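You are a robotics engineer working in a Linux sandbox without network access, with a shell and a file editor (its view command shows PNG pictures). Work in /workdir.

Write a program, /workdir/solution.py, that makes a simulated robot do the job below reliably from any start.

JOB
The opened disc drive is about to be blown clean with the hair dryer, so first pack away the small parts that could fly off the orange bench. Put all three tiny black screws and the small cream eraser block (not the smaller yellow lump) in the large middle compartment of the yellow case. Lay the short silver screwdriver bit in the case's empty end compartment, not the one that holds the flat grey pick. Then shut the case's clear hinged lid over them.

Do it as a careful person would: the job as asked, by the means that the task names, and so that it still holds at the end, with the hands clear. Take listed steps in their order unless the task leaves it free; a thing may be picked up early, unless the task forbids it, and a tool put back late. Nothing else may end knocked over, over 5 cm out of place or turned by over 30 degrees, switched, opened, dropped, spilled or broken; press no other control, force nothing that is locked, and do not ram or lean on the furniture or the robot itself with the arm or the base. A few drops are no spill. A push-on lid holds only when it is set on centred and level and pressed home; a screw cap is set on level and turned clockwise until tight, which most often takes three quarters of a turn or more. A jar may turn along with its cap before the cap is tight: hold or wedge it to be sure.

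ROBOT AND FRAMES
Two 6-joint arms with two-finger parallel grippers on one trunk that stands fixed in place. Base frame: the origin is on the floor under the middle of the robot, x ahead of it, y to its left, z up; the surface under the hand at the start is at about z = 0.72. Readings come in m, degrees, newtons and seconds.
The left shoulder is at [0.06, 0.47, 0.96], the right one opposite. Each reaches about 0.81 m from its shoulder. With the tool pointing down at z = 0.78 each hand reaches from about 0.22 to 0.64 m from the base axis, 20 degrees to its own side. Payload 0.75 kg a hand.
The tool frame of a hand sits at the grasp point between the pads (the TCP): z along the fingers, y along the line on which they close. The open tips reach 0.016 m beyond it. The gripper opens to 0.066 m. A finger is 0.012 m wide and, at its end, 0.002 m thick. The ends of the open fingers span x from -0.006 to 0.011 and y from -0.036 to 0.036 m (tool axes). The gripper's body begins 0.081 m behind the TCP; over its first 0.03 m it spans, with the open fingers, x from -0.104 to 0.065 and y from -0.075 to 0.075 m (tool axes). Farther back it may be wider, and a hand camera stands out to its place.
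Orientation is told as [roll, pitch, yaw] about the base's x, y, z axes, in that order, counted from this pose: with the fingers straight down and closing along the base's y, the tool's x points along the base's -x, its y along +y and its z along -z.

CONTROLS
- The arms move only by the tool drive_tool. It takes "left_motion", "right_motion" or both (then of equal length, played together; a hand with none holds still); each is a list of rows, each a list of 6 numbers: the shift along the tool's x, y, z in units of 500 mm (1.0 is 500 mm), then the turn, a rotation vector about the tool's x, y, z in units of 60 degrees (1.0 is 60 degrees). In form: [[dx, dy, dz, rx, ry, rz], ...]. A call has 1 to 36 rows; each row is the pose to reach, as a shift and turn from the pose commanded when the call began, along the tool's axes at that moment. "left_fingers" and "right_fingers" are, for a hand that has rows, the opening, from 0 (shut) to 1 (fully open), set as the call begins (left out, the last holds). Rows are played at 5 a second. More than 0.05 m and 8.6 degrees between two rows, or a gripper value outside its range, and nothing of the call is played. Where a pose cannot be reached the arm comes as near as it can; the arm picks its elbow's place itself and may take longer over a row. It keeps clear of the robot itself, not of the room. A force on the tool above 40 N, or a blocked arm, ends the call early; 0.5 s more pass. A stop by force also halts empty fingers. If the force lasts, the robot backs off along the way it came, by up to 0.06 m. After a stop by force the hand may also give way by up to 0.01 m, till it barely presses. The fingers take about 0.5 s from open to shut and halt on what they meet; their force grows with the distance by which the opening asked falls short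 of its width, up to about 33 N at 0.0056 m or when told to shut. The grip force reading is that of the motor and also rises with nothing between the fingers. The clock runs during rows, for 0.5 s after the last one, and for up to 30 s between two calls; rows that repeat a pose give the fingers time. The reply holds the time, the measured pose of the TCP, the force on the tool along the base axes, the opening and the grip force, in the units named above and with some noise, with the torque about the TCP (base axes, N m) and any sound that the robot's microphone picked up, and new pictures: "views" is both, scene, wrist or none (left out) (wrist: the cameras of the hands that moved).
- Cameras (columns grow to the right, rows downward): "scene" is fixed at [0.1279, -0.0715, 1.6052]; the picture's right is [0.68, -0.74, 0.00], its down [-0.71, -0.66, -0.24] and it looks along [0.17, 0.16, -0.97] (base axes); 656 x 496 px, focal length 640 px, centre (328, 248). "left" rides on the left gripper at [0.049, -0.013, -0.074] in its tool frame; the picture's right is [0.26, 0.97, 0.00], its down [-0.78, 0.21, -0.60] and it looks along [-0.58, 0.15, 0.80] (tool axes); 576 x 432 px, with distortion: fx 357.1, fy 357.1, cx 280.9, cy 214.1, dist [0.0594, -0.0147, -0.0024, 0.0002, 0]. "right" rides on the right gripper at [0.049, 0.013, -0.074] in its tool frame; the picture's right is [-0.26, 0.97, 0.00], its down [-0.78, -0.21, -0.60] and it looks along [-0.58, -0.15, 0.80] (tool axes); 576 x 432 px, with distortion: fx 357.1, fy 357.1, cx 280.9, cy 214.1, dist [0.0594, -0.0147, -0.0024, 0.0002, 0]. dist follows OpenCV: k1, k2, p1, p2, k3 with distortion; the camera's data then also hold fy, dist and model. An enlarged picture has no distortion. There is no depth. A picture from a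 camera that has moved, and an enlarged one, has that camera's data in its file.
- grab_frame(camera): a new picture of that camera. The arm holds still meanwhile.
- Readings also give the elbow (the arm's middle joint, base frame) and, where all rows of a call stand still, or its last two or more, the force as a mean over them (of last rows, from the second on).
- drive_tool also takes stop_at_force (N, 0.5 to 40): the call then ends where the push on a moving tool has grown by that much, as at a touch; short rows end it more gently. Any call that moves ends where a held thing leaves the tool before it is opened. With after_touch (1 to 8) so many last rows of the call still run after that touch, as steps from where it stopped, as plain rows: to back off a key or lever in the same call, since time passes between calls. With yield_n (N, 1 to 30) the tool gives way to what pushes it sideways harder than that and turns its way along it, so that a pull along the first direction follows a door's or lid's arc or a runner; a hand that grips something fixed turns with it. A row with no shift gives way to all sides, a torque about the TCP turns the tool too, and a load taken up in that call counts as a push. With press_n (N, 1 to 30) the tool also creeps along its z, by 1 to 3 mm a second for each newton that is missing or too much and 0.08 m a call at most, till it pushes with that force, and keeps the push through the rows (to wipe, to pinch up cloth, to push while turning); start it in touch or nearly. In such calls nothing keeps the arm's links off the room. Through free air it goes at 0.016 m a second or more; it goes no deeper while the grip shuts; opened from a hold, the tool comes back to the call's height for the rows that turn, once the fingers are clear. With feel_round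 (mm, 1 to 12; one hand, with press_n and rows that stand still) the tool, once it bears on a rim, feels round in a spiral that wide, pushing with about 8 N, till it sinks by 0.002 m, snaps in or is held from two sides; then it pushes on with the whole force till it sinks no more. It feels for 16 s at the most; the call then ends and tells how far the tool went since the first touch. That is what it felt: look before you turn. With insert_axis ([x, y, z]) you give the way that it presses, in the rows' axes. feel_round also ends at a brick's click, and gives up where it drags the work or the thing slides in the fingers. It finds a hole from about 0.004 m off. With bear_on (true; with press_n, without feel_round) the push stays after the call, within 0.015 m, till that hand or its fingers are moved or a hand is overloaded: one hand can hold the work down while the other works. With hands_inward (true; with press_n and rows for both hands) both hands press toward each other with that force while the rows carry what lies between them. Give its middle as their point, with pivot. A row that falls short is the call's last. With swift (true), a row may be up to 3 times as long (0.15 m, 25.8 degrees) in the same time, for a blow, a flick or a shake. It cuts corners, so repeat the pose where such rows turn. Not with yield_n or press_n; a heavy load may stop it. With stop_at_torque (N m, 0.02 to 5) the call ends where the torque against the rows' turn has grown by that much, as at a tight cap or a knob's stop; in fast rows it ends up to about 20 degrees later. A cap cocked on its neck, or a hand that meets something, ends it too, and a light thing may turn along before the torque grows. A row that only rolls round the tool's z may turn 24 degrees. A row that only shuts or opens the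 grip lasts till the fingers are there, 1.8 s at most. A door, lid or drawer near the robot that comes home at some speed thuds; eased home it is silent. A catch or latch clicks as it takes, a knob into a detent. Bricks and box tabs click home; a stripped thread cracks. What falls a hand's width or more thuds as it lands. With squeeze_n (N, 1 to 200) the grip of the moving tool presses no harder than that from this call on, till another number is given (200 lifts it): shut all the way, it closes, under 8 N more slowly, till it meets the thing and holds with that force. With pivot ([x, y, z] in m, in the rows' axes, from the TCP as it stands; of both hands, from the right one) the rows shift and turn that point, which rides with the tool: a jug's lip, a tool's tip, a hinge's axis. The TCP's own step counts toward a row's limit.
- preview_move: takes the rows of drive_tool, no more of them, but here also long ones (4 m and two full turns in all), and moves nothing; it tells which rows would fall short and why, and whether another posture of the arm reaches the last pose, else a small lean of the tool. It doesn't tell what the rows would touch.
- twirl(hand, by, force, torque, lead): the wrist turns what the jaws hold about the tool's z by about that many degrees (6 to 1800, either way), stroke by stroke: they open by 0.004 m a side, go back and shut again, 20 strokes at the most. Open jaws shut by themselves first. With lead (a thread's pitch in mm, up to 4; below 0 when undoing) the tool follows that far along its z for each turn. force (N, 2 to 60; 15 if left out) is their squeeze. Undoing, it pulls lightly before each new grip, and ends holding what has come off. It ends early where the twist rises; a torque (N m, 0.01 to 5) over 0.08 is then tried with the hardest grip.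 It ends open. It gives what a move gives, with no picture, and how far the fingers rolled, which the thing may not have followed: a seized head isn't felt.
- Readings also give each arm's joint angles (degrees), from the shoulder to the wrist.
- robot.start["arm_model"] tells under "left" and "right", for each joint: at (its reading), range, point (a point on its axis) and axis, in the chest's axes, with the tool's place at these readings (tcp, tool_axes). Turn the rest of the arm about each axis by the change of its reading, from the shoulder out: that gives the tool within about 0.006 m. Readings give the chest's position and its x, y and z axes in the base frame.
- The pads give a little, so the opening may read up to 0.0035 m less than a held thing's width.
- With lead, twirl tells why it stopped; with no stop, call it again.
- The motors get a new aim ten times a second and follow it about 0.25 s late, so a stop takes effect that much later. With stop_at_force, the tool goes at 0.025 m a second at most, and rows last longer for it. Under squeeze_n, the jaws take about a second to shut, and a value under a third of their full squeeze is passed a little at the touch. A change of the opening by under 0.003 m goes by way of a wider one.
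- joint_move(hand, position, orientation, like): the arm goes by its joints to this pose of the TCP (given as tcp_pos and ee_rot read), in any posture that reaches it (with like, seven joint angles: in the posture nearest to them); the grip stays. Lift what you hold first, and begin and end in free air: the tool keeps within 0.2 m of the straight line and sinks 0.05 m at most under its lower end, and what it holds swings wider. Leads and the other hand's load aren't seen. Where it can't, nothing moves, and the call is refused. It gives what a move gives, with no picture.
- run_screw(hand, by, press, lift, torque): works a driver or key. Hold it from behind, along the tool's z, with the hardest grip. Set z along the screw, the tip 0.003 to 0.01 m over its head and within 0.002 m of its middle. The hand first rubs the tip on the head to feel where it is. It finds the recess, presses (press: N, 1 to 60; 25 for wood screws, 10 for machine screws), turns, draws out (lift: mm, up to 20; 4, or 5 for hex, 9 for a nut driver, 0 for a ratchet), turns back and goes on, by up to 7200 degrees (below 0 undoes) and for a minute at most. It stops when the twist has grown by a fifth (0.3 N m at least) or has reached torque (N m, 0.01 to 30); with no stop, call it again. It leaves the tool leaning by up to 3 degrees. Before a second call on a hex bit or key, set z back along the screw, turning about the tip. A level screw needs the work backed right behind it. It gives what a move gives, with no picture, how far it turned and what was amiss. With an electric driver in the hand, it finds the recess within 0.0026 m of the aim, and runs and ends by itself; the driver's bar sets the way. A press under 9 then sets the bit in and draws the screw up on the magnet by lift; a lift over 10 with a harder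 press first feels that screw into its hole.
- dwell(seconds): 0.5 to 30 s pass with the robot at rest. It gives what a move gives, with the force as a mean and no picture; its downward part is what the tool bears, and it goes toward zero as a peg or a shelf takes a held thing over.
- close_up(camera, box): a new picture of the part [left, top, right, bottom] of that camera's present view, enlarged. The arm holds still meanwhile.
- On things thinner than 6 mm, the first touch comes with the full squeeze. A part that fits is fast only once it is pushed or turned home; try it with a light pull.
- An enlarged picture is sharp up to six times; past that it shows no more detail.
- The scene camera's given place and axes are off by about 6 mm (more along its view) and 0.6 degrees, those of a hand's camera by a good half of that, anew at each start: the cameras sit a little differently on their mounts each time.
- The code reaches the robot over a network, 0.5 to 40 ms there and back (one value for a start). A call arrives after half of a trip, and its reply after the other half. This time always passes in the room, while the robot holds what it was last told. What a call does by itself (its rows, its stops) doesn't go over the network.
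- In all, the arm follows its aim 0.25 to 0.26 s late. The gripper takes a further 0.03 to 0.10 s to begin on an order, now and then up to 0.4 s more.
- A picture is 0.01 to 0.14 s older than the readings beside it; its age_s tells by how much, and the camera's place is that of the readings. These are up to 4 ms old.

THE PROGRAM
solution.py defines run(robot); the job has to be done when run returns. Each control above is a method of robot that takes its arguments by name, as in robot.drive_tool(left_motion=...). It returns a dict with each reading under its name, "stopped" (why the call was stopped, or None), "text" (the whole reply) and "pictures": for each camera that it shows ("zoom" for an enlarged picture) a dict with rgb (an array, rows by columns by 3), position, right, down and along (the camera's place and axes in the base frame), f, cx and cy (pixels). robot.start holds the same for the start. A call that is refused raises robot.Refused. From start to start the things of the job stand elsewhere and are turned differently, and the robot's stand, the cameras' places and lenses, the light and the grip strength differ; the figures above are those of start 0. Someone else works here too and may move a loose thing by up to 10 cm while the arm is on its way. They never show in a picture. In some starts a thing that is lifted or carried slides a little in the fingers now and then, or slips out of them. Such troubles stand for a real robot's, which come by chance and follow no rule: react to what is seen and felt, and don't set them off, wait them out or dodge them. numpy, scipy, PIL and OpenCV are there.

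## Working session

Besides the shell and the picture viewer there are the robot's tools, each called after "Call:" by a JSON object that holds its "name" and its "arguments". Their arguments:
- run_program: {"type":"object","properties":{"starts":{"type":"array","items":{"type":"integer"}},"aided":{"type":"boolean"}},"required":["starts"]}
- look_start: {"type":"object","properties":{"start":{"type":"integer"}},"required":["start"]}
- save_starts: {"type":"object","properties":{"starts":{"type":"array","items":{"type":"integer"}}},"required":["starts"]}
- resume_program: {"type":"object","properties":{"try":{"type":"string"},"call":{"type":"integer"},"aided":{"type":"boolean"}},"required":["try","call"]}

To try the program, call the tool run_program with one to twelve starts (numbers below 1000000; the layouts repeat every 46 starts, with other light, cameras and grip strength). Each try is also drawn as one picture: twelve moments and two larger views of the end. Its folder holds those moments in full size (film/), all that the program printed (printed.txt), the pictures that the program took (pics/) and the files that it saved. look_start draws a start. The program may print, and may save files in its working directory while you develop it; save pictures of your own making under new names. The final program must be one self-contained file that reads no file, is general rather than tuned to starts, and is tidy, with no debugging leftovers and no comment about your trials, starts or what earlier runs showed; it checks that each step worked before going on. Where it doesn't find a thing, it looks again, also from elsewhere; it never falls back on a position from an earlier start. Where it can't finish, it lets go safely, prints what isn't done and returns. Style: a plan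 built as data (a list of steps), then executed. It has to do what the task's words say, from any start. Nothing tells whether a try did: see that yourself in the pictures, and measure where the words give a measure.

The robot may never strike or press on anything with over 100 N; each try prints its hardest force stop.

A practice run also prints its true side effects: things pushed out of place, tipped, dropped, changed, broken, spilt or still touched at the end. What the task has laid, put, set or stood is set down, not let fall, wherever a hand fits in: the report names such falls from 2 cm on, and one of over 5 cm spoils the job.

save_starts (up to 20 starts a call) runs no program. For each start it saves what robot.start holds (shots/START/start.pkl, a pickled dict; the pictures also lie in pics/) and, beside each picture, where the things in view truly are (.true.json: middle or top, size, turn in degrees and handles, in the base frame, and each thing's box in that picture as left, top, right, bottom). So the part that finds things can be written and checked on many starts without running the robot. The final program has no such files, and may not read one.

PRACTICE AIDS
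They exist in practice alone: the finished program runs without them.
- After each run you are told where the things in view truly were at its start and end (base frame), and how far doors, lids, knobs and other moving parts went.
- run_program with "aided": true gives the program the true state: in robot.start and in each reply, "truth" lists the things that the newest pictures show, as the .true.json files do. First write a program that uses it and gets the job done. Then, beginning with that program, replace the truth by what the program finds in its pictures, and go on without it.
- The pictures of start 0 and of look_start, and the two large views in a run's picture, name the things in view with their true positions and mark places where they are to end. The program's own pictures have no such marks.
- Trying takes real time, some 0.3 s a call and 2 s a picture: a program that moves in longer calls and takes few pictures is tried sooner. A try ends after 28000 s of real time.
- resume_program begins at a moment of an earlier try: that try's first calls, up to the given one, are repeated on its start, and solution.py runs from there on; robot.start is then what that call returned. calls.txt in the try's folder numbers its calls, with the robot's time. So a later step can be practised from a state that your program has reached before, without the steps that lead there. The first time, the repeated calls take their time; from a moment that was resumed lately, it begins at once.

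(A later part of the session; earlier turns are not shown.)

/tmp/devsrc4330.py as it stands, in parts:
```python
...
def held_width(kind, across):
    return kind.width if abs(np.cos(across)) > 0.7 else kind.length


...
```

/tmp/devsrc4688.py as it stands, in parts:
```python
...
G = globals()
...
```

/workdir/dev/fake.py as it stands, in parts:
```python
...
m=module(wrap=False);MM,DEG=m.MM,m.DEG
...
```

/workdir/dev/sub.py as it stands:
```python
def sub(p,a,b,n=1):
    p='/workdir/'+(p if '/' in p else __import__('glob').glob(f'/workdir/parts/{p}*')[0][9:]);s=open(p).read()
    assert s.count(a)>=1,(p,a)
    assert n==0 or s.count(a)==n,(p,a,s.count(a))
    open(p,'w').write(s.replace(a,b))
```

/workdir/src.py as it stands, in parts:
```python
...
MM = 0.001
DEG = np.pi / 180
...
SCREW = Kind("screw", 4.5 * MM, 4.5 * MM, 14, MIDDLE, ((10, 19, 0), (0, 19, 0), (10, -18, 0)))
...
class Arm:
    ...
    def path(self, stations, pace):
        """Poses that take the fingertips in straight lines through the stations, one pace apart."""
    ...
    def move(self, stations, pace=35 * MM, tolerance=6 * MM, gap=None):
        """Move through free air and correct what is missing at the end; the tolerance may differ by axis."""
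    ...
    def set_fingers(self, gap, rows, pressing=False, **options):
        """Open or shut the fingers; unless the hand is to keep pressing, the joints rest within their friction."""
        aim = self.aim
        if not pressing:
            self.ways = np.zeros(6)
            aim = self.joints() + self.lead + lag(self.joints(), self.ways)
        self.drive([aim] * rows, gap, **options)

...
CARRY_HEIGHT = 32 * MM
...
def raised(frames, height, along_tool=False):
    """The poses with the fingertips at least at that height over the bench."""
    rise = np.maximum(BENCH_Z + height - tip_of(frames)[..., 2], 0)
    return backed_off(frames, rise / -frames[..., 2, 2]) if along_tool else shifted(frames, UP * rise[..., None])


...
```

```bash
cd /workdir && cat parts/60_grips.py parts/40_room.py
```

```text
# ---------------------------------------------------------------- choosing poses and routes

TRAVEL_HEIGHT = 135 * MM
CARRY_HEIGHT = 32 * MM
HOVER = 30 * MM
GRASP_ROOM = 11 * MM
RELEASE_ROOM = 3 * MM
# A standing screw is taken by its shank, this far over the bench: pinched at the rim of its flat head, it shoots off.
SHANK_HOLD = 2.8 * MM


@dataclass(eq=False)
class Grip:
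    """A way to hold a part: the angle from its length to the fingers' width, and the hand's lean."""
    arm: Arm
    part: Part
    across: float
    pitch: float
    roll: float

    @property
    def width(self):
        crosswise = self.part.kind is ERASER and abs(np.cos(np.ravel(self.across)[0])) < 0.7
        return self.part.kind.length if crosswise else self.part.kind.width

    @property
    def rotation(self):
        return hand_rotation(self.part.yaw + self.across, self.pitch, self.roll)

    @property
    def height(self):
        """How far over the part's underside the fingers take it."""
        least = resting_height(self.rotation, self.width + GRASP_ROOM)
        return np.maximum(least + 0.4 * MM, SHANK_HOLD) if self.part.upright else least

    def touching(self):
        """The pose in which the open fingers stand on the bench on both sides of the part."""
        return pose_round(self.part.centre, self.rotation, resting_height(self.rotation, self.width + GRASP_ROOM))

    def holding(self):
        return pose_round(self.part.centre, self.rotation, self.height)


def hand_rotation(yaw, pitch, roll):
    return turn(2, yaw) @ turn(0, roll) @ turn(1, pitch) @ DOWN


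def leanings(yaws):
    """Yaw, pitch and roll of all hand orientations to try, and how awkward each is."""
    yaw, pitch, roll = (values.ravel() for values in
                        np.meshgrid(yaws, np.arange(-50, 41, 5) * DEG, np.arange(-20, 21, 5) * DEG))
    return yaw, pitch, roll, ((pitch - 3 * DEG) / (22 * DEG)) ** 2 + (roll / (9 * DEG)) ** 2


def backed_off(frames, distance):
    return shifted(frames, -frames[..., :3, 2] * np.asarray(distance)[..., None])


def raised(frames, height, along_tool=False):
    """The poses with the fingertips at least at that height over the bench."""
    rise = np.maximum(BENCH_Z + height - tip_of(frames)[..., 2], 0)
    return backed_off(frames, rise / -frames[..., 2, 2]) if along_tool else shifted(frames, UP * rise[..., None])


def bite_offset(rotation):
    """Where along the fingers' ends a part is taken: toward their lower corner."""
    return -5 * MM * rotation[..., 2, 0]


def resting_height(rotation, gap):
    """How far that place lies over the lowest corner of the fingers."""
    return ((5.5 * MM - np.abs(bite_offset(rotation))) * np.abs(rotation[..., 2, 0])
            + (gap / 2 + MM) * np.abs(rotation[..., 2, 1]))


def pose_round(centre, rotation, height):
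    """Poses with the fingers round a part, at a height over its underside."""
    bite = centre + np.multiply.outer(height - PART_HEIGHT / 2, UP)
    return pose_for_tip(bite - rotation[..., 0] * bite_offset(rotation)[..., None], rotation)


def pose_costs(arm, room, stations, gap, costs, wanted):
    """Costs of pose sequences with tight reach and tight room added; infinite where they fail or come too dear."""
    slack = arm.slack(stations).min(axis=0)
    elbow, spin = arm.joints_for(stations[0])[:, [2, 5]].T
    costs = costs + (45 * DEG / (elbow - 10 * DEG)) ** 2 + (spin / (160 * DEG)) ** 4
    costs = np.where(slack > 0, costs + 2 * np.maximum(1 - slack / (7 * DEG), 0) ** 2, np.inf)
    total = np.full(len(costs), np.inf)
    for batch in np.array_split(np.argsort(costs), len(costs) // 60 + 1):
        if not costs[batch[0]] < total.min() + 1:
            break
        free = room.clearance(stations[:, batch], gap).min(axis=0)
        total[batch] = np.where(free > 0, costs[batch] + 4 * np.maximum(1 - free / wanted, 0) ** 2, np.inf)
    return total


def plan_releases(grip, room, spot):
    """Poses that lay a held part on a spot of the case's floor, best first, and their costs."""
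    kind = grip.part.kind
    target = room.case @ pose([spot[0] * MM, spot[1] * MM, FLOOR + PART_HEIGHT / 2], turn(2, spot[2] * DEG))
    turns = np.arange(0, 360, 15 if kind is SCREW else 180) * DEG
    yaw, pitch, roll, costs = leanings(yaw_of(target) + grip.across + turns)
    tilt = np.hypot(pitch - grip.pitch, roll - grip.roll)
    costs = costs + (tilt / ((40 if kind is SCREW else 15) * DEG)) ** 2
    drops = np.arange(2, 14, 1.5)[:, None] * MM
    frames = pose_round(target[:3, 3], hand_rotation(yaw, pitch, roll), grip.height + drops).reshape(-1, 4, 4)
    costs = np.where(drops > np.sin(tilt) * kind.length / 2 + MM, costs + drops / (3 * MM), np.inf).ravel()
    stations = np.array([frames, raised(frames, CARRY_HEIGHT), raised(frames, TRAVEL_HEIGHT)])
    costs = pose_costs(grip.arm, room, stations, grip.width + RELEASE_ROOM, costs, 2 * MM)
    order = np.argsort(costs)[:np.isfinite(costs).sum()]
    return frames[order], costs[order]


def plan_grip(arms, room, part, spot, tried):
    """The best grip with which one arm can both take the part and lay it on the spot."""
    options = []
    for arm, first in itertools.product(arms, (0, np.pi / 2) if part.kind is ERASER else (0,)):
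        *angles, costs = leanings(first + np.arange(0, 360, 15 if part.kind is SCREW else 180) * DEG)
        grips = Grip(arm, part, *angles)
        frames = grips.touching()
        if part.kind is SCREW and not part.upright:
            costs = 2 * costs + 8 * np.sin(grips.across) ** 2
        for frame in tried:
            costs = costs + 3 * (frames[:, :3, 0] @ frame[:3, 0] > 0.7)
        stations = np.array([frames, backed_off(frames, HOVER / 2), raised(frames, TRAVEL_HEIGHT, True)])
        costs = pose_costs(arm, room, stations, grips.width + GRASP_ROOM, costs, 5 * MM)
        costs += first / 3 + 4 * norm(part.centre - arm.shoulder)
        for k in np.argsort(costs)[:1 if part.kind is SCREW else 8]:
            if np.isfinite(costs[k]):
                grip = Grip(arm, part, *(angle[k] for angle in angles))
                options += [(costs[k] + cost, grip) for cost in plan_releases(grip, room, spot)[1][:1]]
    if not options:
        raise Trouble(f"no arm can take the {part.kind.name} where it lies")
    return min(options, key=lambda option: option[0])[1]


def behind_lid(case, angle, rotations, distance):
    """Poses of the shut hand at a distance from the back of the lid, with the fingertips near its free edge."""
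    lid, contact = lid_frame(case, angle), np.array([0, 62 * MM, 2 * MM + distance])
    points = (hand_points(0) - TIP) @ np.swapaxes(lid[:3, :3].T @ rotations, -1, -2)
    over_lid = (points[..., 1] + contact[1] < LID_BLOCK[1, 1]) & (np.abs(points[..., 0]) < LID_BLOCK[1, 0])
    overlap = np.where(over_lid, -points[..., 2], 0).max(axis=-1)
    return pose_for_tip(carry(lid, contact) + overlap[:, None] * lid[:3, 2], rotations)


def plan_lid_push(arms, room):
    """The arm that swings the lid shut most easily, and its poses from behind the lid down to the rim."""
    yaw, pitch, roll, costs = leanings(yaw_of(room.case) + np.arange(0, 360, 15) * DEG)
    rotations = hand_rotation(yaw, pitch, roll)
    arcs = np.array([behind_lid(room.case, room.lid_angle, rotations, 16 * MM)]
                    + [behind_lid(room.case, angle, rotations, 0) for angle in np.linspace(room.lid_angle, 0, 12)])
    approach, pressed = np.array([arcs[0], raised(arcs[0], TRAVEL_HEIGHT)]), shifted(arcs[-1:], -UP * 15 * MM)
    costs = np.array([pose_costs(arm, room, approach, 0, np.where(
        arm.slack(np.vstack([arcs, pressed])).min(axis=0) > DEG, costs, np.inf), 6 * MM) for arm in arms])
    if not np.isfinite(costs.min()):
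        raise Trouble("no arm can get behind the lid")
    side, best = np.unravel_index(costs.argmin(), costs.shape)
    return arms[side], arcs[:, best]


def choose_route(arm, room, routes, gap):
    """The first of the routes with ample room, or else the roomiest one; None if all are blocked."""
    best_spare, best = -np.inf, None
    for route in routes:
        if arm.slack(np.array(route)).min() < -3 * DEG:
            continue
        frames = arm.path(route, 8 * MM)
        if arm.slack(frames).min() < -3 * DEG:
            continue
        tips = tip_of(frames)
        from_start = norm(tips - arm.tip())
        free = room.clearance(frames, gap)
        spare = (free - np.minimum(np.minimum(from_start, norm(tips - tips[-1])) / 4, 9 * MM)).min()
        if spare >= 0:
            return route
        if spare > best_spare and (free[from_start > 20 * MM] > -MM).all():
            best_spare, best = spare, route
    return best


def high_routes(start, goal):
    """Ways for an empty hand over everything on the bench."""
    for out, back in itertools.product((False, True), repeat=2):
        yield [raised(start, TRAVEL_HEIGHT, out), raised(goal, TRAVEL_HEIGHT, back), goal]


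def leaned_into_reach(arm, frame):
    """The pose, with the fingers pointing as far outward as the arm needs to get their tips there."""
    tip = tip_of(frame)
    axis = unit(np.cross(tip - arm.shoulder, UP))
    leans = Rotation.from_rotvec(np.arange(0, 31, 3)[:, None] * DEG * axis).as_matrix()
    frames = pose_for_tip(tip, leans @ frame[:3, :3])
    return frames[np.argmax(arm.slack(frames) > 2 * DEG)]


def low_routes(arm, case, goal):
    """Ways close over the bench and round the lid, so that a part that slips cannot fall far.

    Those that come in straight from the case's front go first, as they cross no other compartment.
    """
    detours = [[]]
    for x, front, back in itertools.product((-160, -110, 100), (55, 10), (-120, -180)):
        corners = [(0, back), (x, back), (x, front)]
        detours += [corners[k:] for k in range(3) if corners[k:] not in detours]
    first, last = arm.joints(), arm.joints_for(goal)
    for entry in ([(carry(invert(case), tip_of(goal))[0] / MM, 55)], []):
        lines = [np.array([arm.tip(), *(carry(case, [x * MM, y * MM, CARRY_HEIGHT]) for x, y in detour + entry),
                           tip_of(goal)]) for detour in detours]
        for line in sorted(lines, key=lambda points: norm(np.diff(points, axis=0)).sum()):
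            covered = np.cumsum(norm(np.diff(line[:-1], axis=0)))[:, None]
            turned = arm.tool_at(first + covered / covered[-1:] * (last - first))
            yield [leaned_into_reach(arm, frame) for frame in pose_for_tip(line[1:-1], turned[:, :3, :3])] + [goal]


def viewpoints(arm, target):
    """Poses from which the hand camera sees a point between the open fingers, and the ways toward the camera."""
    yaw, pitch, roll, _ = leanings(np.arange(0, 360, 15) * DEG)
    rotations = hand_rotation(yaw, pitch, roll)
    toward = -rotations @ arm.mount[:3, 2]
    to_tip = rotations @ (TIP - arm.mount[:3, 3])
    distance = (BENCH_Z + TRAVEL_HEIGHT - target[2] - to_tip[:, 2]) / np.maximum(toward[:, 2], 0.1)
    frames = pose_for_tip(target + toward * distance[:, None] + to_tip, rotations)
    usable = ((toward[:, 2] > 0.68) & (arm.slack(frames) > 14 * DEG) & (np.hypot(pitch, roll) < 33 * DEG)
              & (tip_of(frames)[:, 0] > TRUNK_BLOCK[1, 0] + 60 * MM)
              & (np.abs(backed_off(frames, HAND_LENGTH)[:, 1, 3]) < 0.38))
    return frames[usable], toward[usable]


def spread_out(features, first, count):
    """Indices of rows that lie far from each other."""
    chosen = [first]
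    while len(chosen) < count:
        chosen.append(int(np.min([norm(features - features[k]) for k in chosen], axis=0).argmax()))
    return chosen


# ---------------------------------------------------------------- what the hand must keep clear of

# Walls, dividers and ribs of the case.
CASE_BLOCKS = np.array([[[-66.7, -38.5, 0], [-57.1, 39, 18]], [[57.1, -38.5, 0], [66.7, 39, 18]],
                        [[-66.7, 32.9, 0], [66.7, 39, 18]], [[-66.7, -44, 0], [66.7, -34.9, 18]],
                        [[-36.5, -35, 0], [-34.5, 33, 15]], [[22.5, -35, 0], [24.5, 33, 15]],
                        [[-17, -7, 0], [-8, 28, 6]], [[0, -6, 0], [15.5, 8, 6]]]) * MM
# The plate that carries the robot's arms.
TRUNK_BLOCK = np.array([[-0.3, -0.7, 0.0], [0.18, 0.7, 0.835]])


class Room:
    """The case, its lid and a map of all else on the bench: narrow things count as low, broad ones as tall."""

    def __init__(self, case, lid_angle, patch, view):
        self.case, self.lid_angle = case, lid_angle
        self.origin, self.step = patch.grid[0, 0, :2], patch.step
        self.low = patch.morph((patch.tint < 0.12) & patch.clear, cv2.MORPH_OPEN, 1.5 * MM).astype(np.uint8)
        for outline in (carry(case, CASE_CORNERS), carry(lid_frame(case, lid_angle), block_points(LID_BLOCK, 1))):
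            self.erase(view.ground(view.project(outline), BENCH_Z))
        self.tall = patch.morph(self.low, cv2.MORPH_OPEN, 22 * MM).astype(np.uint8)
        self.measure()

    def cells(self, points):
        return np.rint((points[..., :2] - self.origin) / self.step).astype(np.int32)

    def erase(self, points):
        hull = cv2.convexHull(self.cells(points))
        cv2.fillConvexPoly(self.low, hull, 0)
        cv2.polylines(self.low, [hull], True, 0, round(7 * MM / self.step))

    def measure(self):
        self.layers = [(height, (cv2.distanceTransform(1 - mask, cv2.DIST_L2, 3)
                                 - cv2.distanceTransform(mask, cv2.DIST_L2, 3)) * self.step)
                       for height, mask in ((9 * MM, self.low), (55 * MM, self.tall))]

    def is_built_up(self, point):
        column, row = self.cells(point)
        return self.tall[row, column] > 0

    def take_out(self, part):
        corners = np.array(list(itertools.product((-0.5, 0.5), (-0.5, 0.5), (0,))))
        self.erase(carry(on_bench(part.centre, part.yaw), corners * [part.kind.length, part.kind.width, 0]))
        self.measure()

    def clearance(self, frames, gap):
        """The free space round the hand in each of its poses; that round its body counts for less."""
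        shape = hand_points(gap)
        points = shape @ np.swapaxes(frames[..., :3, :3], -1, -2) + frames[..., None, :3, 3]
        free = np.where(shape[:, 2] < -10 * MM, points[..., 2] - BENCH_Z - 3 * MM, 1.0)
        near = points[..., 2] < TRUNK_BLOCK[1, 2] + 30 * MM
        points = points[near]
        spaces = [free[near], block_distance(points, TRUNK_BLOCK) - 12 * MM]
        in_case = carry(invert(self.case), points)
        spaces += [block_distance(in_case, block) for block in CASE_BLOCKS]
        in_lid = carry(invert(lid_frame(self.case, self.lid_angle)), points)
        spaces.append(block_distance(in_lid, LID_BLOCK) - 2 * MM)
        column, row = np.clip(self.cells(points), 0, np.array(self.low.shape[::-1]) - 1).T
        spaces += [np.maximum(distance[row, column], points[:, 2] - BENCH_Z - height) + MM
                   for height, distance in self.layers]
        free[near] = np.min(spaces, axis=0)
        return (free * np.where(shape[:, 2] < -70 * MM, 0.6, 1)).min(axis=-1)
```

```bash
cd /workdir && cat parts/30_parts.py && cat dev/build.sh dev/sub.py && cat dev/g4.py && cat dev/wrap.py
```

```text
# ---------------------------------------------------------------- the small parts

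PART_HEIGHT = 7 * MM
EMPTY_END, MIDDLE = 0, 1
# The head and the shank of a screw: radius, start and end.
SCREW_SECTIONS = np.array([[2.25, 0, 1.2], [1.15, 1.2, 6.4]]) * MM


@dataclass(frozen=True)
class Kind:
    """A kind of part, with its compartment and a spot for each piece (x and y in mm, turn in degrees)."""
    name: str
    length: float
    width: float
    squeeze: float
    compartment: int
    spots: tuple


SCREW = Kind("screw", 4.5 * MM, 4.5 * MM, 14, MIDDLE, ((10, 19, 0), (0, 19, 0), (10, -18, 0)))
ERASER = Kind("eraser", 26 * MM, 12 * MM, 14, MIDDLE, ((-13, -19, 0),))
BIT = Kind("bit", 40 * MM, 7 * MM, 18, EMPTY_END, ((-46.5, -1, 90),))


@dataclass(eq=False)
class Part:
    kind: Kind
    centre: np.ndarray
    yaw: float
    in_case: bool
    doubt: float
    upright: bool
    packed: bool = False

    def matches(self, other):
        return self.kind is other.kind and norm(self.centre - other.centre) < self.kind.length / 2 + 4 * MM


def without_doubles(parts):
    return [part for k, part in enumerate(parts) if not any(part.matches(other) for other in parts[:k])]


class Patch:
    """The orange bench or the case's yellow floor, drawn from above out of one or more views."""

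    def __init__(self, views, frame, half_x, half_y, step, in_case=False):
        self.step, self.in_case = step, in_case
        self.grid = carry(frame, plane_grid(half_x, half_y, step, PART_HEIGHT / 2 + FLOOR * in_case))
        rgb, self.clear = views[0].sample(self.grid)
        for view in views[1:]:
            more, clear = view.sample(self.grid)
            rgb[clear] = more[clear]
            self.clear |= clear
        self.red, green, blue = channels(rgb, 0.35 * MM / step)
        weak = blue if in_case else green
        self.tint = (self.red - weak) / (self.red + weak + 50)
        # The bare bench looks paler where it gleams.
        self.bare = (self.tint > np.interp(self.red, (170, 230), (0.18, 0.1))) & (blue < 1.12 * green + 3)
        self.yellow = is_yellow(self.red, green, blue)

    def morph(self, image, operation, size):
        cells = round(size / self.step) | 1
        return cv2.morphologyEx(image.astype(np.float32), operation, np.ones((cells, cells), np.uint8))

    def surface_tint(self, size):
        return 0.6 if self.in_case else self.morph(self.tint, cv2.MORPH_CLOSE, size)

    def bare_share(self, cells, distance):
        """How much of a ring round a blob is bare bench."""
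        reach = round(distance / self.step)
        window = tuple(slice(max(index.min() - reach, 0), index.max() + reach + 1) for index in cells)
        hull = cv2.convexHull(np.c_[cells[1] - window[1].start, cells[0] - window[0].start].astype(np.int32))
        away = ndimage.distance_transform_edt(cv2.fillConvexPoly(np.ones_like(self.red[window], np.uint8), hull, 0))
        ring = (np.rint(away) == reach) & self.clear[window]
        return self.bare[window][ring].sum() / max(ring.sum(), 1)

    def blobs(self, mask):
        """Cells and bounding rectangles of the small blobs of a mask that are wholly in view and lie apart."""
        labels, _ = ndimage.label(mask | ~self.clear, np.ones((3, 3)))
        for cells in ndimage.value_indices(labels, ignore_value=0).values():
            if (5 * MM ** 2 < len(cells[0]) * self.step ** 2 < 700 * MM ** 2 and self.clear[cells].all()
                    and (self.in_case or self.bare_share(cells, 3 * MM) > 0.75)):
                xy, length, width, yaw = bounding_rectangle(self.grid[cells])
                yield cells, xy, length + self.step, width + self.step, yaw

    def part(self, kind, cells, xy, yaw, doubt):
        clutter = 1 if self.in_case else 1 - self.bare_share(cells, 12 * MM)
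        return Part(kind, np.r_[xy, self.grid[0, 0, 2]], yaw, self.in_case, doubt + clutter, kind is SCREW)

    def screws(self):
        shade = self.red / np.maximum(self.morph(self.red, cv2.MORPH_CLOSE, 10 * MM), 1)
        dark, darkest = (0.52, 0.3) if self.in_case else (0.72, 0.38)
        black = (shade < dark) & (self.tint < 0.63 * self.surface_tint(10 * MM))
        for cells, xy, length, width, yaw in self.blobs(black):
            if length < 14 * MM and 1.8 * MM < width < 8 * MM and shade[cells].min() < darkest:
                yield self.part(SCREW, cells, xy, yaw, shade[cells].min())

    def pale_parts(self):
        surface = self.surface_tint(25 * MM)
        broad = self.morph(~self.bare, cv2.MORPH_OPEN, 24 * MM) > 0
        for share in (0.5, 0.3, 0.15) if self.in_case else (0.5,):
            for cells, xy, length, width, yaw in self.blobs((self.tint < np.maximum(share * surface, 0.08)) & ~broad):
                fill = np.sum(~self.yellow[cells] | self.in_case) * self.step ** 2 / (length * width)
                if 22 * MM < length < 35 * MM and 10 * MM < width < 22 * MM and fill > 0.7:
                    yield self.part(ERASER, cells, xy, yaw, abs(length / ERASER.length - 1))
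                elif 25 * MM < length < 47 * MM and 2.5 * MM < width < 11 * MM and fill > 0.35:
                    yield self.part(BIT, cells, xy, yaw, abs(length / BIT.length - 1))

    def parts(self):
        return without_doubles([*self.screws(), *self.pale_parts()])


def parts_beside(patch, view, case, lid_angle):
    """The parts on the bench; an edge of the clear lid looks like the bit and is left out."""
    edges = view.ground(view.project(carry(lid_frame(case, lid_angle), LID_EDGES)), patch.grid[0, 0, 2])
    return [part for part in patch.parts()
            if part.doubt < 0.75 and block_distance(carry(invert(case), part.centre), CASE_CORNERS[[0, -1]]) > 0
            and not (part.kind is BIT and np.sum(norm(edges - part.centre) < 6 * MM))]


def parts_inside(view, case):
    """The parts that lie in their compartments, and screws that lie in another one."""
    parts = Patch([view], case, 57 * MM, 34 * MM, 0.25 * MM, in_case=True).parts()
    for part in parts:
        part.packed = np.searchsorted(DIVIDERS, carry(invert(case), part.centre)[0]) == part.kind.compartment
    return [part for part in parts if part.packed or part.kind is SCREW]


def screw_shape(upright, yaw):
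    """Points round the head and round the shank of a screw that stands on its head or lies on its side."""
    ring = turn(2, np.arange(0, 360, 30) * DEG)[:, 0]
    shape = np.array([np.vstack([ring * radius + UP * z for z in ends]) for radius, *ends in SCREW_SECTIONS])
    if not upright:
        shape = (shape - UP * 1.5 * MM) @ (turn(2, yaw) @ turn(1, 100 * DEG)).T
    return shape - UP * (shape[..., 2].min() + PART_HEIGHT / 2)


def fit_screw(view, screw):
    """The screw in the posture and at the place in which its outline suits a close view best, and how well."""
    patch = Patch([view], on_bench(screw.centre), 13 * MM, 13 * MM, 0.125 * MM, screw.in_case)
    black = np.clip(1.6 - 2 * patch.tint / np.percentile(patch.tint, 70), 0, 1) * patch.clear
    half, fits = round(9 * MM / patch.step), []
    for upright, yaw in [(True, screw.yaw)] + [(False, yaw) for yaw in np.arange(0, 360, 10) * DEG]:
        outline = np.zeros((2 * half + 1, 2 * half + 1), np.float32)
        for points in view.ground(view.project(screw.centre + screw_shape(upright, yaw)), screw.centre[2]):
            cells = np.rint((points - screw.centre)[:, :2] / patch.step + half).astype(np.int32)
            cv2.fillConvexPoly(outline, cv2.convexHull(cells), 1)
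        scores = cv2.matchTemplate(black.astype(np.float32), outline, cv2.TM_CCOEFF_NORMED)
        _, score, _, (column, row) = cv2.minMaxLoc(scores)
        fits.append((replace(screw, centre=patch.grid[row + half, column + half], yaw=yaw, upright=upright), score))
    return max(fits, key=lambda fit: fit[1] + 0.02 * fit[0].upright)


cd /workdir; cat parts/*.py > src.py
if [ "$1" = final ]; then cp src.py solution.py; else cat src.py dev/wrap.py $1 > solution.py; fi
def sub(p,a,b,n=1):
    p='/workdir/'+(p if '/' in p else __import__('glob').glob(f'/workdir/parts/{p}*')[0][9:]);s=open(p).read()
    assert s.count(a)>=1,(p,a)
    assert n==0 or s.count(a)==n,(p,a,s.count(a))
    open(p,'w').write(s.replace(a,b))

def trial(robot):
    job = Job(robot); job.survey(); job.calibrate('left'); job.calibrate('right')
    rng = np.random.default_rng(int(abs(job.room.case[0, 3]) * 1e5))
    part = None; used = []; c = 0; lyings = 0
    for n in range(36):
        try:
            if part is None:
                if n: job.survey()
                part = min(job.loose(SCREW), key=lambda p: 3 * p.doubt + .5 * min(1, sum(norm(p.centre - u) < 30 * MM for u in used)))
            job.tried = []
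            grip = job.approach(part, SCREW.spots[0]); arm = grip.arm; part = grip.part
            if not part.upright and lyings < 3: lyings += 1; used.append(part.centre); part = None; continue
            holding = job.straddle(grip)
            rd = lambda: (round(arm.read('finger_gap') / MM, 1), round(arm.read('finger_force'), 1))
            for cyc in range(6):
                way = ('PQRC' if part.upright else 'STUV')[c % 4]; c += 1; res = []; k = len(LOG); t0 = arm.tip(); pr = not part.upright
                if way in 'PQR':
                    for _ in range(4 if way == 'P' else 1):
                        arm.set_fingers(1.4 * MM, 3, pr or bool(res), squeeze_n=200); res.append(rd())
                        if res[-1][1] > .8: break
                if way in 'ST': arm.set_fingers(dict(S=2.2, T=1.5)[way] * MM, 3, True, squeeze_n=200); res.append(rd())
                if way in 'QRCUV': arm.set_fingers(0, 4, pr or bool(res), squeeze_n=dict(Q=6, R=14, C=5, U=14, V=9)[way]); res.append(rd())
                ok = res[-1][0] > .5 and res[-1][1] > .8
                say('TRY', k, 'ok' if ok else 'FAIL', way, 'up' if part.upright else 'ly', round(grip.pitch / DEG), round(grip.roll / DEG), cyc, (holding[:3, :3].T @ (arm.tip() - tip_of(holding)) / MM).round(1), res)
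                if ok: holding = shifted(holding, holding[:3, 1] * (holding[:3, 1] @ (arm.tip() - tip_of(holding))))
                arm.set_fingers(grip.width + GRASP_ROOM, 2, True, squeeze_n=200)
                if not ok: break
                if part.upright and cyc < 5 and norm(arm.tip() - tip_of(holding)) > 1.2 * MM: arm.move([holding], 3 * MM, np.array([1.3, 1.3, 1.0]) * MM)
            arm.glide([backed_off(holding, HOVER)], 10 * MM)
        except Trouble:
            part = None


# ================= dev wrapper
import pickle, sys, time, traceback, functools
np.set_printoptions(precision=2, suppress=True, linewidth=200)
LOG = []
TXT = open('dev.txt', 'w') if __name__ != 'devsrc' else sys.stdout
def say(*a):
    print(len(LOG) - 1, *a, file=TXT); TXT.flush()
def strip(r):
    r = dict(r); r['pictures'] = {c: {k: v for k, v in p.items() if k != 'rgb'} for c, p in r.get('pictures', {}).items()}; return r
class Recorder:
    def __init__(s, robot):
        s._r = robot; s.start = robot.start; s.Refused = robot.Refused; LOG.append(['start', {}, strip(robot.start), {}])
    def __getattr__(s, name):
        def f(**kw):
            r = getattr(s._r, name)(**kw); LOG.append([name, kw, strip(r), {}])
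            ex = [l for l in r['text'].split('\n') if not l.startswith(('left_', 'right_', 'chest', 'clock', 'left joints', 'right joints', 'truth', 'taken')) and 'times; it has' not in l]
            if ex or r['stopped']: say('   !!', r['stopped'], ex)
            return r
        return f
def hook(owner, name, after):
    f = owner[name] if isinstance(owner, dict) else getattr(owner, name)
    @functools.wraps(f)
    def g(*a, **k):
        t = time.process_time(); r = f(*a, **k); g.dt = time.process_time() - t
        try: after(r, *a, **k)
        except Exception: say('hook', name, traceback.format_exc())
        return r
    if isinstance(owner, dict): owner[name] = g
    else: setattr(owner, name, g)
G = globals()
def _look(r, arm, pts, *a, **k): LOG[-1][3].update(camera=r[0].camera, tool=arm.tool_at(r[1]), gap=arm.read('finger_gap'), joints=r[1], by=sys._getframe(2).f_code.co_name, side=arm.side, points=pts, case=JOB[0].room.case if JOB and JOB[0].room else None)
hook(Arm, 'look', _look)
hook(Job, 'scene_view', lambda r, j, *a, **k: LOG[-1][3].update(camera=r.camera, by=sys._getframe(2).f_code.co_name))
JOB = []; FS = []
hook(G, 'fit_screw', lambda r, *a: FS.append(r[1]))
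hook(Job, '__init__', lambda r, j, *a: JOB.append(j))
hook(Arm, 'follow', lambda r, arm, path, gap=None, learning=.4: LOG[-1][3].update(side=arm.side, path=np.array(path), aim=arm.aim, q=arm.joints(), ways=arm.ways, tip=arm.tip(), lead=arm.lead.copy(), press=not learning, err=(arm.tip() - tip_of(arm.tool_at(path[-1]))) / MM, by=sys._getframe(2).f_code.co_name + '/' + sys._getframe(3).f_code.co_name))
def _cal(n, arm, case, shots):
    e = arm.errors; say('cal', arm.side, e[:6] / DEG, e[6:9] / MM, e[9:12] / DEG, e[12:] / MM, n, [(len(s.seen[0]), round(float(np.sqrt(np.mean(s.misses(arm, case, e) ** 2))), 2)) for s in shots]); LOG[-1][3].update(errors=e)
hook(G, 'refine_errors', _cal)
def _pp(j, p): return p.kind.name[0] + ('+' if p.packed else '?' if p.in_case else '') + '(%d,%d|%.2f)' % (*((carry(invert(j.room.case), p.centre) if p.in_case else p.centre)[:2] / MM), p.doubt)
def _sur(r, j):
    say('survey', j.room.case[:2, 3] / MM, round(yaw_of(j.room.case) / DEG, 1), 'lid', round(j.room.lid_angle / DEG), *[_pp(j, p) for p in j.parts]); LOG[-1][3].update(case=j.room.case, fix=j.scene_fix)
hook(Job, 'survey', _sur)
hook(Job, 'look_from_hand', lambda r, j, arm, f, t: say('  handlook', arm.side, t[:2] / MM, *[_pp(j, p) for p in j.parts]))
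hook(Job, 'find_again', lambda r, j, arm, p: (say('  seen', p.kind.name, (r.centre - p.centre)[:2] / MM, round(wrap(r.yaw - p.yaw, np.pi) / DEG, 1), 'up' if r.upright else '', round(FS[-1], 2) if p.kind is SCREW else ''), LOG[-1][3].update(kind=p.kind.name, centre=r.centre, yaw=r.yaw)))
hook(Job, 'sight_case', lambda r, j, arm: say('  case off', (invert(j.room.case) @ r)[:3, 3] / MM, round(yaw_of(invert(j.room.case) @ r) / DEG, 1)))
hook(Job, 'check_hold', lambda r, j, g: say('  holds', g.arm.read('finger_gap'), 'z', round((g.arm.tip()[2] - BENCH_Z) / MM)))
hook(Arm, 'feel_down', lambda r, arm, f, *a, **k: say('  touch', (arm.tip() - tip_of(f)) / MM))
def _glide(r, arm, st, pace):
    if pace < 10 * MM: c = invert(JOB[0].room.case); say('  glide', carry(c, tip_of(st[-1])) / MM, 'err', c[:3, :3] @ (arm.tip() - tip_of(st[-1])) / MM)
hook(Arm, 'glide', _glide)
hook(G, 'plan_grip', lambda g, arms, room, p, *a: say('grip', p.kind.name, p.centre[:2] / MM, g.arm.side, np.array([g.across, g.pitch, g.roll]) / DEG, 't', round(plan_grip.dt, 1)))
hook(G, 'plan_lid_push', lambda r, arms, room: say('lid', r[0].side, (invert(room.case) @ r[1][0])[:3, [0, 2]].T.ravel(), 't', round(plan_lid_push.dt, 1)))
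hook(Trouble, '__init__', lambda r, t, msg: say('TROUBLE', msg))
PLAN = [Step(s.what, getattr(Job, s.action.__name__), s.arguments, s.tries) for s in PLAN]
_run = G.get('run')
def run(robot):
    try:
        (G.get('trial') or _run)(Recorder(robot))
    except Exception:
        say(traceback.format_exc()); print(traceback.format_exc()[-400:])
    finally:
        if __name__ != 'devsrc': pickle.dump(LOG, open('log.pkl', 'wb'))
```

```bash
cd /workdir && python - <<'E'
import sys; sys.path.insert(0,'dev')
from sub import sub
sub('70','''        self.taken[grip.part.kind] += 1
        grip.arm.set_fingers(0, 6, pressing=not grip.part.upright, squeeze_n=grip.part.kind.squeeze)
        grip.arm.move([raised(holding, CARRY_HEIGHT, True)], 6 * MM, 5 * MM)
''','''        """Take hold and lift; a screw is first touched lightly, as a full squeeze at once could shoot it away."""
        arm, part = grip.arm, grip.part
        self.taken[part.kind] += 1
        if part.kind is SCREW:
            arm.set_fingers(1.4 * MM, 3, pressing=not part.upright, squeeze_n=200)
        arm.set_fingers(0, 6, pressing=True, squeeze_n=part.kind.squeeze)
        arm.move([raised(holding, CARRY_HEIGHT, True)], 6 * MM, 5 * MM)
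''')
E
bash dev/build.sh && awk 'length>120' src.py; cat dev/fake.py | head -60; time python dev/fake.py 0 1 2 3 2>&1 | tail -40
```

```text
"""kinematic stand-in: fake.py starts..."""
import sys,json,time;sys.path.insert(0,'/workdir/dev')
from replay import *
np.set_printoptions(precision=0,suppress=True,linewidth=200)
m=module(wrap=False);MM,DEG=m.MM,m.DEG
class Fake:
    class Refused(Exception): pass
    def __init__(s,n):
        s.start=pickle.load(open(f'/workdir/shots/{n}/start.pkl','rb'));s.r=dict(s.start);s.width=0;s.worst=1;s.n=0;s.rng=np.random.default_rng(n)
    def drive_tool(s,**kw):
        side='left' if 'left_motion' in kw else 'right';arm=s.job.arms[side];q=arm.joints();C=m.forward(arm.aim);s.n+=1;r=dict(s.r);r['text']='';r['stopped']=None
        if side+'_fingers' in kw: r[side+'_finger_gap']=kw[side+'_fingers']*.066 or s.width
        Q=[]
        for row in np.array(kw[side+'_motion']):
            a=m.inverse(C@m.nudge(np.r_[row[:3]*.5,row[3:]*60*DEG]))
            if not a[1]<70*DEG or abs(a[5])>175*DEG: r['text']='out of reach'
            q=np.clip(q,a-m.lag(a,np.ones(6)),a-m.lag(a,-np.ones(6)));Q.append(q)
        if s.job.room and s.job.room.lid_angle:
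            f=s.job.room.clearance(arm.tool_at(np.array(Q)),r[side+'_finger_gap']).min();s.worst=min(s.worst,f)
            if f<-.0003: print('   low',round(f/MM,1),[sys._getframe(k).f_code.co_name for k in (4,5,6)],m.carry(m.invert(s.job.room.case),m.tip_of(arm.tool_at(np.array(Q)))[s.job.room.clearance(arm.tool_at(np.array(Q)),r[side+'_finger_gap']).argmin()])/MM)
        T=arm.tool_at(q);r[side+'_tcp_pos']=T[:3,3];r[side+'_ee_rot']=m.Rotation.from_matrix(T[:3,:3]@m.DOWN).as_euler('xyz',degrees=True);s.r=r;return r
def things(n):
    t={}
    for c in ['scene','left','right']:
        for x in json.load(open(f'/workdir/shots/{n}/pics/000_{c}.true.json'))['things']: t[(x['name'],tuple(x.get('centre',x.get('top'))))]=x
    return lambda name:[x for x in t.values() if x['name']==name]
def room_for(case,parts,view):
    P=m.Patch([view],m.on_bench(m.WORK_MIDDLE),*m.WORK_HALF,MM);g=m.carry(m.invert(case),P.grid);P.clear[:]=True
    o=(abs(g[...,0]-.08)<.004)&(g[...,1]<.2)|(g[...,0]>.14)
    for p in parts:
        h=m.carry(m.invert(m.on_bench(p.centre,p.yaw)),P.grid);o|=(abs(h[...,0])<p.kind.length/2)&(abs(h[...,1])<p.kind.width/2)
    P.tint=np.where(o,0,.4);return m.Room(case,110*DEG,P,view)
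for n in map(int,sys.argv[1:]):
    g=things(n);l=g('clear case lid')[0];yaw=np.arctan2(l['axis'][1],l['axis'][0]);case=m.on_bench(np.array(l['pivot'])+m.turn(2,yaw)@[0,.041,0],yaw)
    parts=[m.Part(k,np.r_[x['centre'][:2],.7235],x.get('yaw',0)*DEG,False,0) for name,k in(('laptop screw',m.SCREW),('eraser',m.ERASER),('driver bit',m.BIT)) for x in g(name)]
    R=Fake(n);job=R.job=m.Job(R);p=R.start['pictures']['scene'];view=m.View(p,m.camera_of(p));job.park();out=[]
    job.find_again=lambda arm,part:part;job.sight_case=lambda arm:case;job.survey=job.park
    job.room=room_for(case,parts,view);out.append([len(m.viewpoints(a,case[:3,3])[0]) for a in job.arms.values()]);t=time.process_time()
    pg=m.plan_grip
    def spy(*a):
        G=pg(*a);out.append(f'{a[2].kind.name[0]}{G.arm.side[0].upper()}{G.pitch/DEG:.0f},{G.roll/DEG:.0f}|{G.cost:.0f}');R.width=m.held_width(a[2].kind,G.across)-MM;return G
    m.plan_grip=spy;k=0;sf=m.Arm.set_fingers
    def spy2(arm,gap,*a,**k):
        if gap: out[-1]+=f' z{(arm.tip()[2]-.72)/MM:.0f}'
        return sf(arm,gap,*a,**k)
    m.Arm.set_fingers=spy2
    while parts:
        job.room=room_for(case,parts,view);p=parts.pop(0);k+=1;job.tried=[]
        try: job.transfer(p,p.kind.spots[(n+k)%len(p.kind.spots)]);job.park()
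        except m.Trouble as e: out.append(f'!! {e} {p.centre[:2]/MM} {m.carry(m.invert(case),p.centre)[:2]/MM} {p.yaw/DEG}');job.room=None;job.park()
    m.plan_grip=pg;m.Arm.set_fingers=sf;job.room=room_for(case,parts,view)
    try: job.shut_lid()
    except m.Trouble as e: out.append(f'!! {e}')
    print(n,case[:2,3]/MM,round(yaw/DEG),*out,'free',round(R.worst/MM,1),'t',round(time.process_time()-t),flush=True)
Traceback (most recent call last):
  File "/workdir/dev/fake.py", line 35, in <module>
    parts=[m.Part(k,np.r_[x['centre'][:2],.7235],x.get('yaw',0)*DEG,False,0) for name,k in(('laptop screw',m.SCREW),('eraser',m.ERASER),('driver bit',m.BIT)) for x in g(name)]
           ~~~~~~^^^^^^^^^^^^^^^^^^^^^^^^^^^^^^^^^^^^^^^^^^^^^^^^^^^^^^^^^^^
TypeError: Part.__init__() missing 1 required positional argument: 'upright'
real	0m0.955s
user	0m0.827s
sys	0m0.094s
```

```bash
cd /workdir && python - <<'E'
import sys; sys.path.insert(0,'dev')
from sub import sub
sub('dev/fake.py',"x.get('yaw',0)*DEG,False,0)","x.get('yaw',0)*DEG,False,0,k is m.SCREW)")
sub('dev/fake.py',"|{G.cost:.0f}');R.width=m.held_width(a[2].kind,G.across)-MM","');R.width=G.width-MM")
sub('dev/fake.py',"if gap: out[-1]","if gap>.002: out[-1]")
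E
(python dev/fake.py $(seq 0 22) > view/f1.txt 2>&1 & python dev/fake.py $(seq 23 45) > view/f2.txt 2>&1; wait); cat view/f1.txt view/f2.txt | cut -c1-230
```

```text
0 [380. -70.] 0 [393, 1081] eR-15,5 z11 bL-15,-5 z13 free 1.2 t 7
1 [480. -70.] 0 [166, 700] sR-15,-5 z8 sR20,0 z8 eL30,10 z17 bR0,-5 z10 free 0.0 t 10
2 [459.   7.] 45 [511, 454] sR25,0 z9 eL-5,0 z9 bR-10,0 z10 free 1.2 t 9
3 [459.  78.] 45 [835, 181] sL0,0 z8 sR40,15 z11 eL5,5 z7 bL0,5 z10 free 1.2 t 10
4 [480. -70.] 0 [167, 700] sL0,0 z11 sR-15,0 z9 sR0,0 z8 eL-15,0 z18 bL10,0 z16 free 1.0 t 11
5 [495. -28.] 45 [251, 463] sL-5,0 z8 sL-5,0 z8 eR-35,0 z10 bR0,-5 z10 free 1.2 t 9
6 [480. -70.] 0 [163, 698] sR35,0 z8 sR0,0 z8 eL25,5 z19 bR-20,10 z14 free 1.6 t 12
7 [380. -70.] 0 [395, 1077] sL0,0 z9 sR-5,0 z8 eL10,0 z11 bL10,0 z12 free 1.2 t 10
8 [480. -70.] 0 [165, 700] sL0,0 z14 sR25,0 z8 eL20,0 z18 bR0,5 z10 free 1.2 t 9
9 [459.   7.] 45 [513, 454] eL-5,0 z9 bL20,-5 z14 free 1.2 t 7
10 [380. -70.] 0 [393, 1076] sR-5,0 z8 eR20,5 z9 bL10,0 z12 free 1.2 t 11
11 [480. -70.] 0 [166, 698] sR0,0 z8 eR40,-10 z14 bL-15,0 z17 free 1.3 t 6
12 [480. -70.] 0 [165, 697] sR-10,0 z8 eR-30,-5 z10 bR20,5 z12 free 1.1 t 7
13 [380. -70.] 0 [393, 1076] sR0,0 z8 eL10,0 z11 bL-15,0 z12 free 1.1 t 9
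14 [459.   7.] 45 [508, 454] sL-5,0 z8 eL-10,0 z8 bL-10,-15 z13 free 1.1 t 8
15 [495.  43.] 45 [524, 205] eL-10,0 z8 bL-10,0 z14 free 1.6 t 4
16 [495. -28.] 45 [251, 462] sL5,0 z9 sR-5,0 z8 eL-10,0 z12 bR0,-5 z10 free 1.2 t 11
17 [495. -28.] 45 [250, 463] eR-20,5 z10 bR0,-5 z10 free 1.2 t 6
18 [380. -70.] 0 [393, 1077] sL0,0 z8 sR5,-5 z8 eR0,5 z6 bR0,-5 z10 free 0.2 t 13
19 [495. -28.] 45 [252, 462] sL-5,0 z11 eR-15,-5 z8 bR0,5 z10 free 1.2 t 8
20 [459.   7.] 45 [510, 456] sR30,0 z9 eL-10,0 z8 bL-5,0 z13 free 1.1 t 10
21 [459.   7.] 45 [510, 455] sR0,0 z8 eL-10,0 z8 bR5,0 z11 free 1.1 t 7
22 [459.   7.] 45 [507, 455] sL-5,0 z8 sR0,0 z8 eR-10,0 z8 bR-10,15 z14 free 1.4 t 9
23 [380. -70.] 0 [393, 1078] sR5,0 z8 eR25,5 z9 bR-10,5 z11 free 1.2 t 10
24 [ 430. -120.] 0 [120, 1129] sR40,0 z8 eR5,-10 z9 bR25,-10 z14 free 1.9 t 8
25 [459.   7.] 45 [512, 454] eL-10,0 z8 bR0,5 z10 free 1.1 t 6
26 [480. -70.] 0 [166, 701] sR-25,0 z9 eR-25,-5 z9 bR0,-5 z10 free 1.3 t 8
27 [424.  43.] 45 [819, 414] sL0,0 z8 sR0,0 z9 eL5,-5 z7 bR0,-5 z15 free 1.9 t 11
28 [380. -70.] 0 [393, 1077] sL0,0 z9 sL0,0 z8 eL10,0 z11 bL20,20 z15 free 1.6 t 8
29 [495. -28.] 45 [251, 464] eL-5,0 z13 bR0,-5 z10 free 1.2 t 6
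30 [480. -70.] 0 [166, 698] sL0,0 z14 eR25,-5 z11 bR0,-5 z10 free 1.2 t 10
31 [459.   8.] 45 [514, 453] sR0,0 z8 eL-5,0 z9 bL-5,0 z13 free 1.2 t 8
32 [380. -70.] 0 [394, 1078] sL0,0 z8 sR0,0 z8 eL10,0 z11 bL10,0 z12 free 1.2 t 11
33 [495. -28.] 45 [251, 464] sR0,0 z8 eR-25,0 z9 bR5,10 z10 free 1.2 t 7
34 [459.   8.] 45 [514, 453] sR-5,0 z8 eL5,-5 z8 bL-15,0 z12 free 1.1 t 6
35 [480. -70.] 0 [164, 699] sR-25,0 z9 sR0,0 z8 eR30,-5 z13 bR0,-5 z10 free 1.2 t 11
36 [459.   7.] 45 [511, 454] eL-5,0 z9 bR0,5 z10 free 1.2 t 6
37 [480. -70.] 0 [167, 697] sR0,0 z8 eR-20,-5 z9 bR-15,-5 z14 free 2.0 t 7
38 [480. -70.] 0 [165, 701] sL-10,0 z12 sL0,0 z14 eL25,-10 z19 bR20,-10 z14 free 1.5 t 12
39 [495. -28.] 45 [253, 465] sL0,0 z8 eR-20,0 z8 bR0,-5 z10 free 1.2 t 8
40 [480. -70.] 0 [164, 696] sR-15,0 z8 sR-30,0 z9 sR0,0 z8 eL25,-5 z19 bR0,5 z10 free 1.2 t 12
41 [530.   8.] 45 [260, 212] sR0,0 z11 eR-20,-5 z13 bL-15,0 z14 free 1.2 t 7
42 [459.  78.] 45 [836, 180] sL0,0 z8 sL30,5 z8 eL5,-5 z7 bL0,0 z11 free 1.2 t 9
43 [480. -70.] 0 [167, 701] sR-25,0 z8 sR-10,0 z8 sR0,0 z8 eR-40,0 z12 bL10,0 z16 free 1.0 t 11
44 [480. -70.] 0 [163, 699] eR-20,0 z8 bR0,5 z10 free 1.2 t 6
45 [480. -70.] 0 [165, 701] sL0,0 z14 eR30,-5 z11 bR-20,0 z14 free 0.9 t 9
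```

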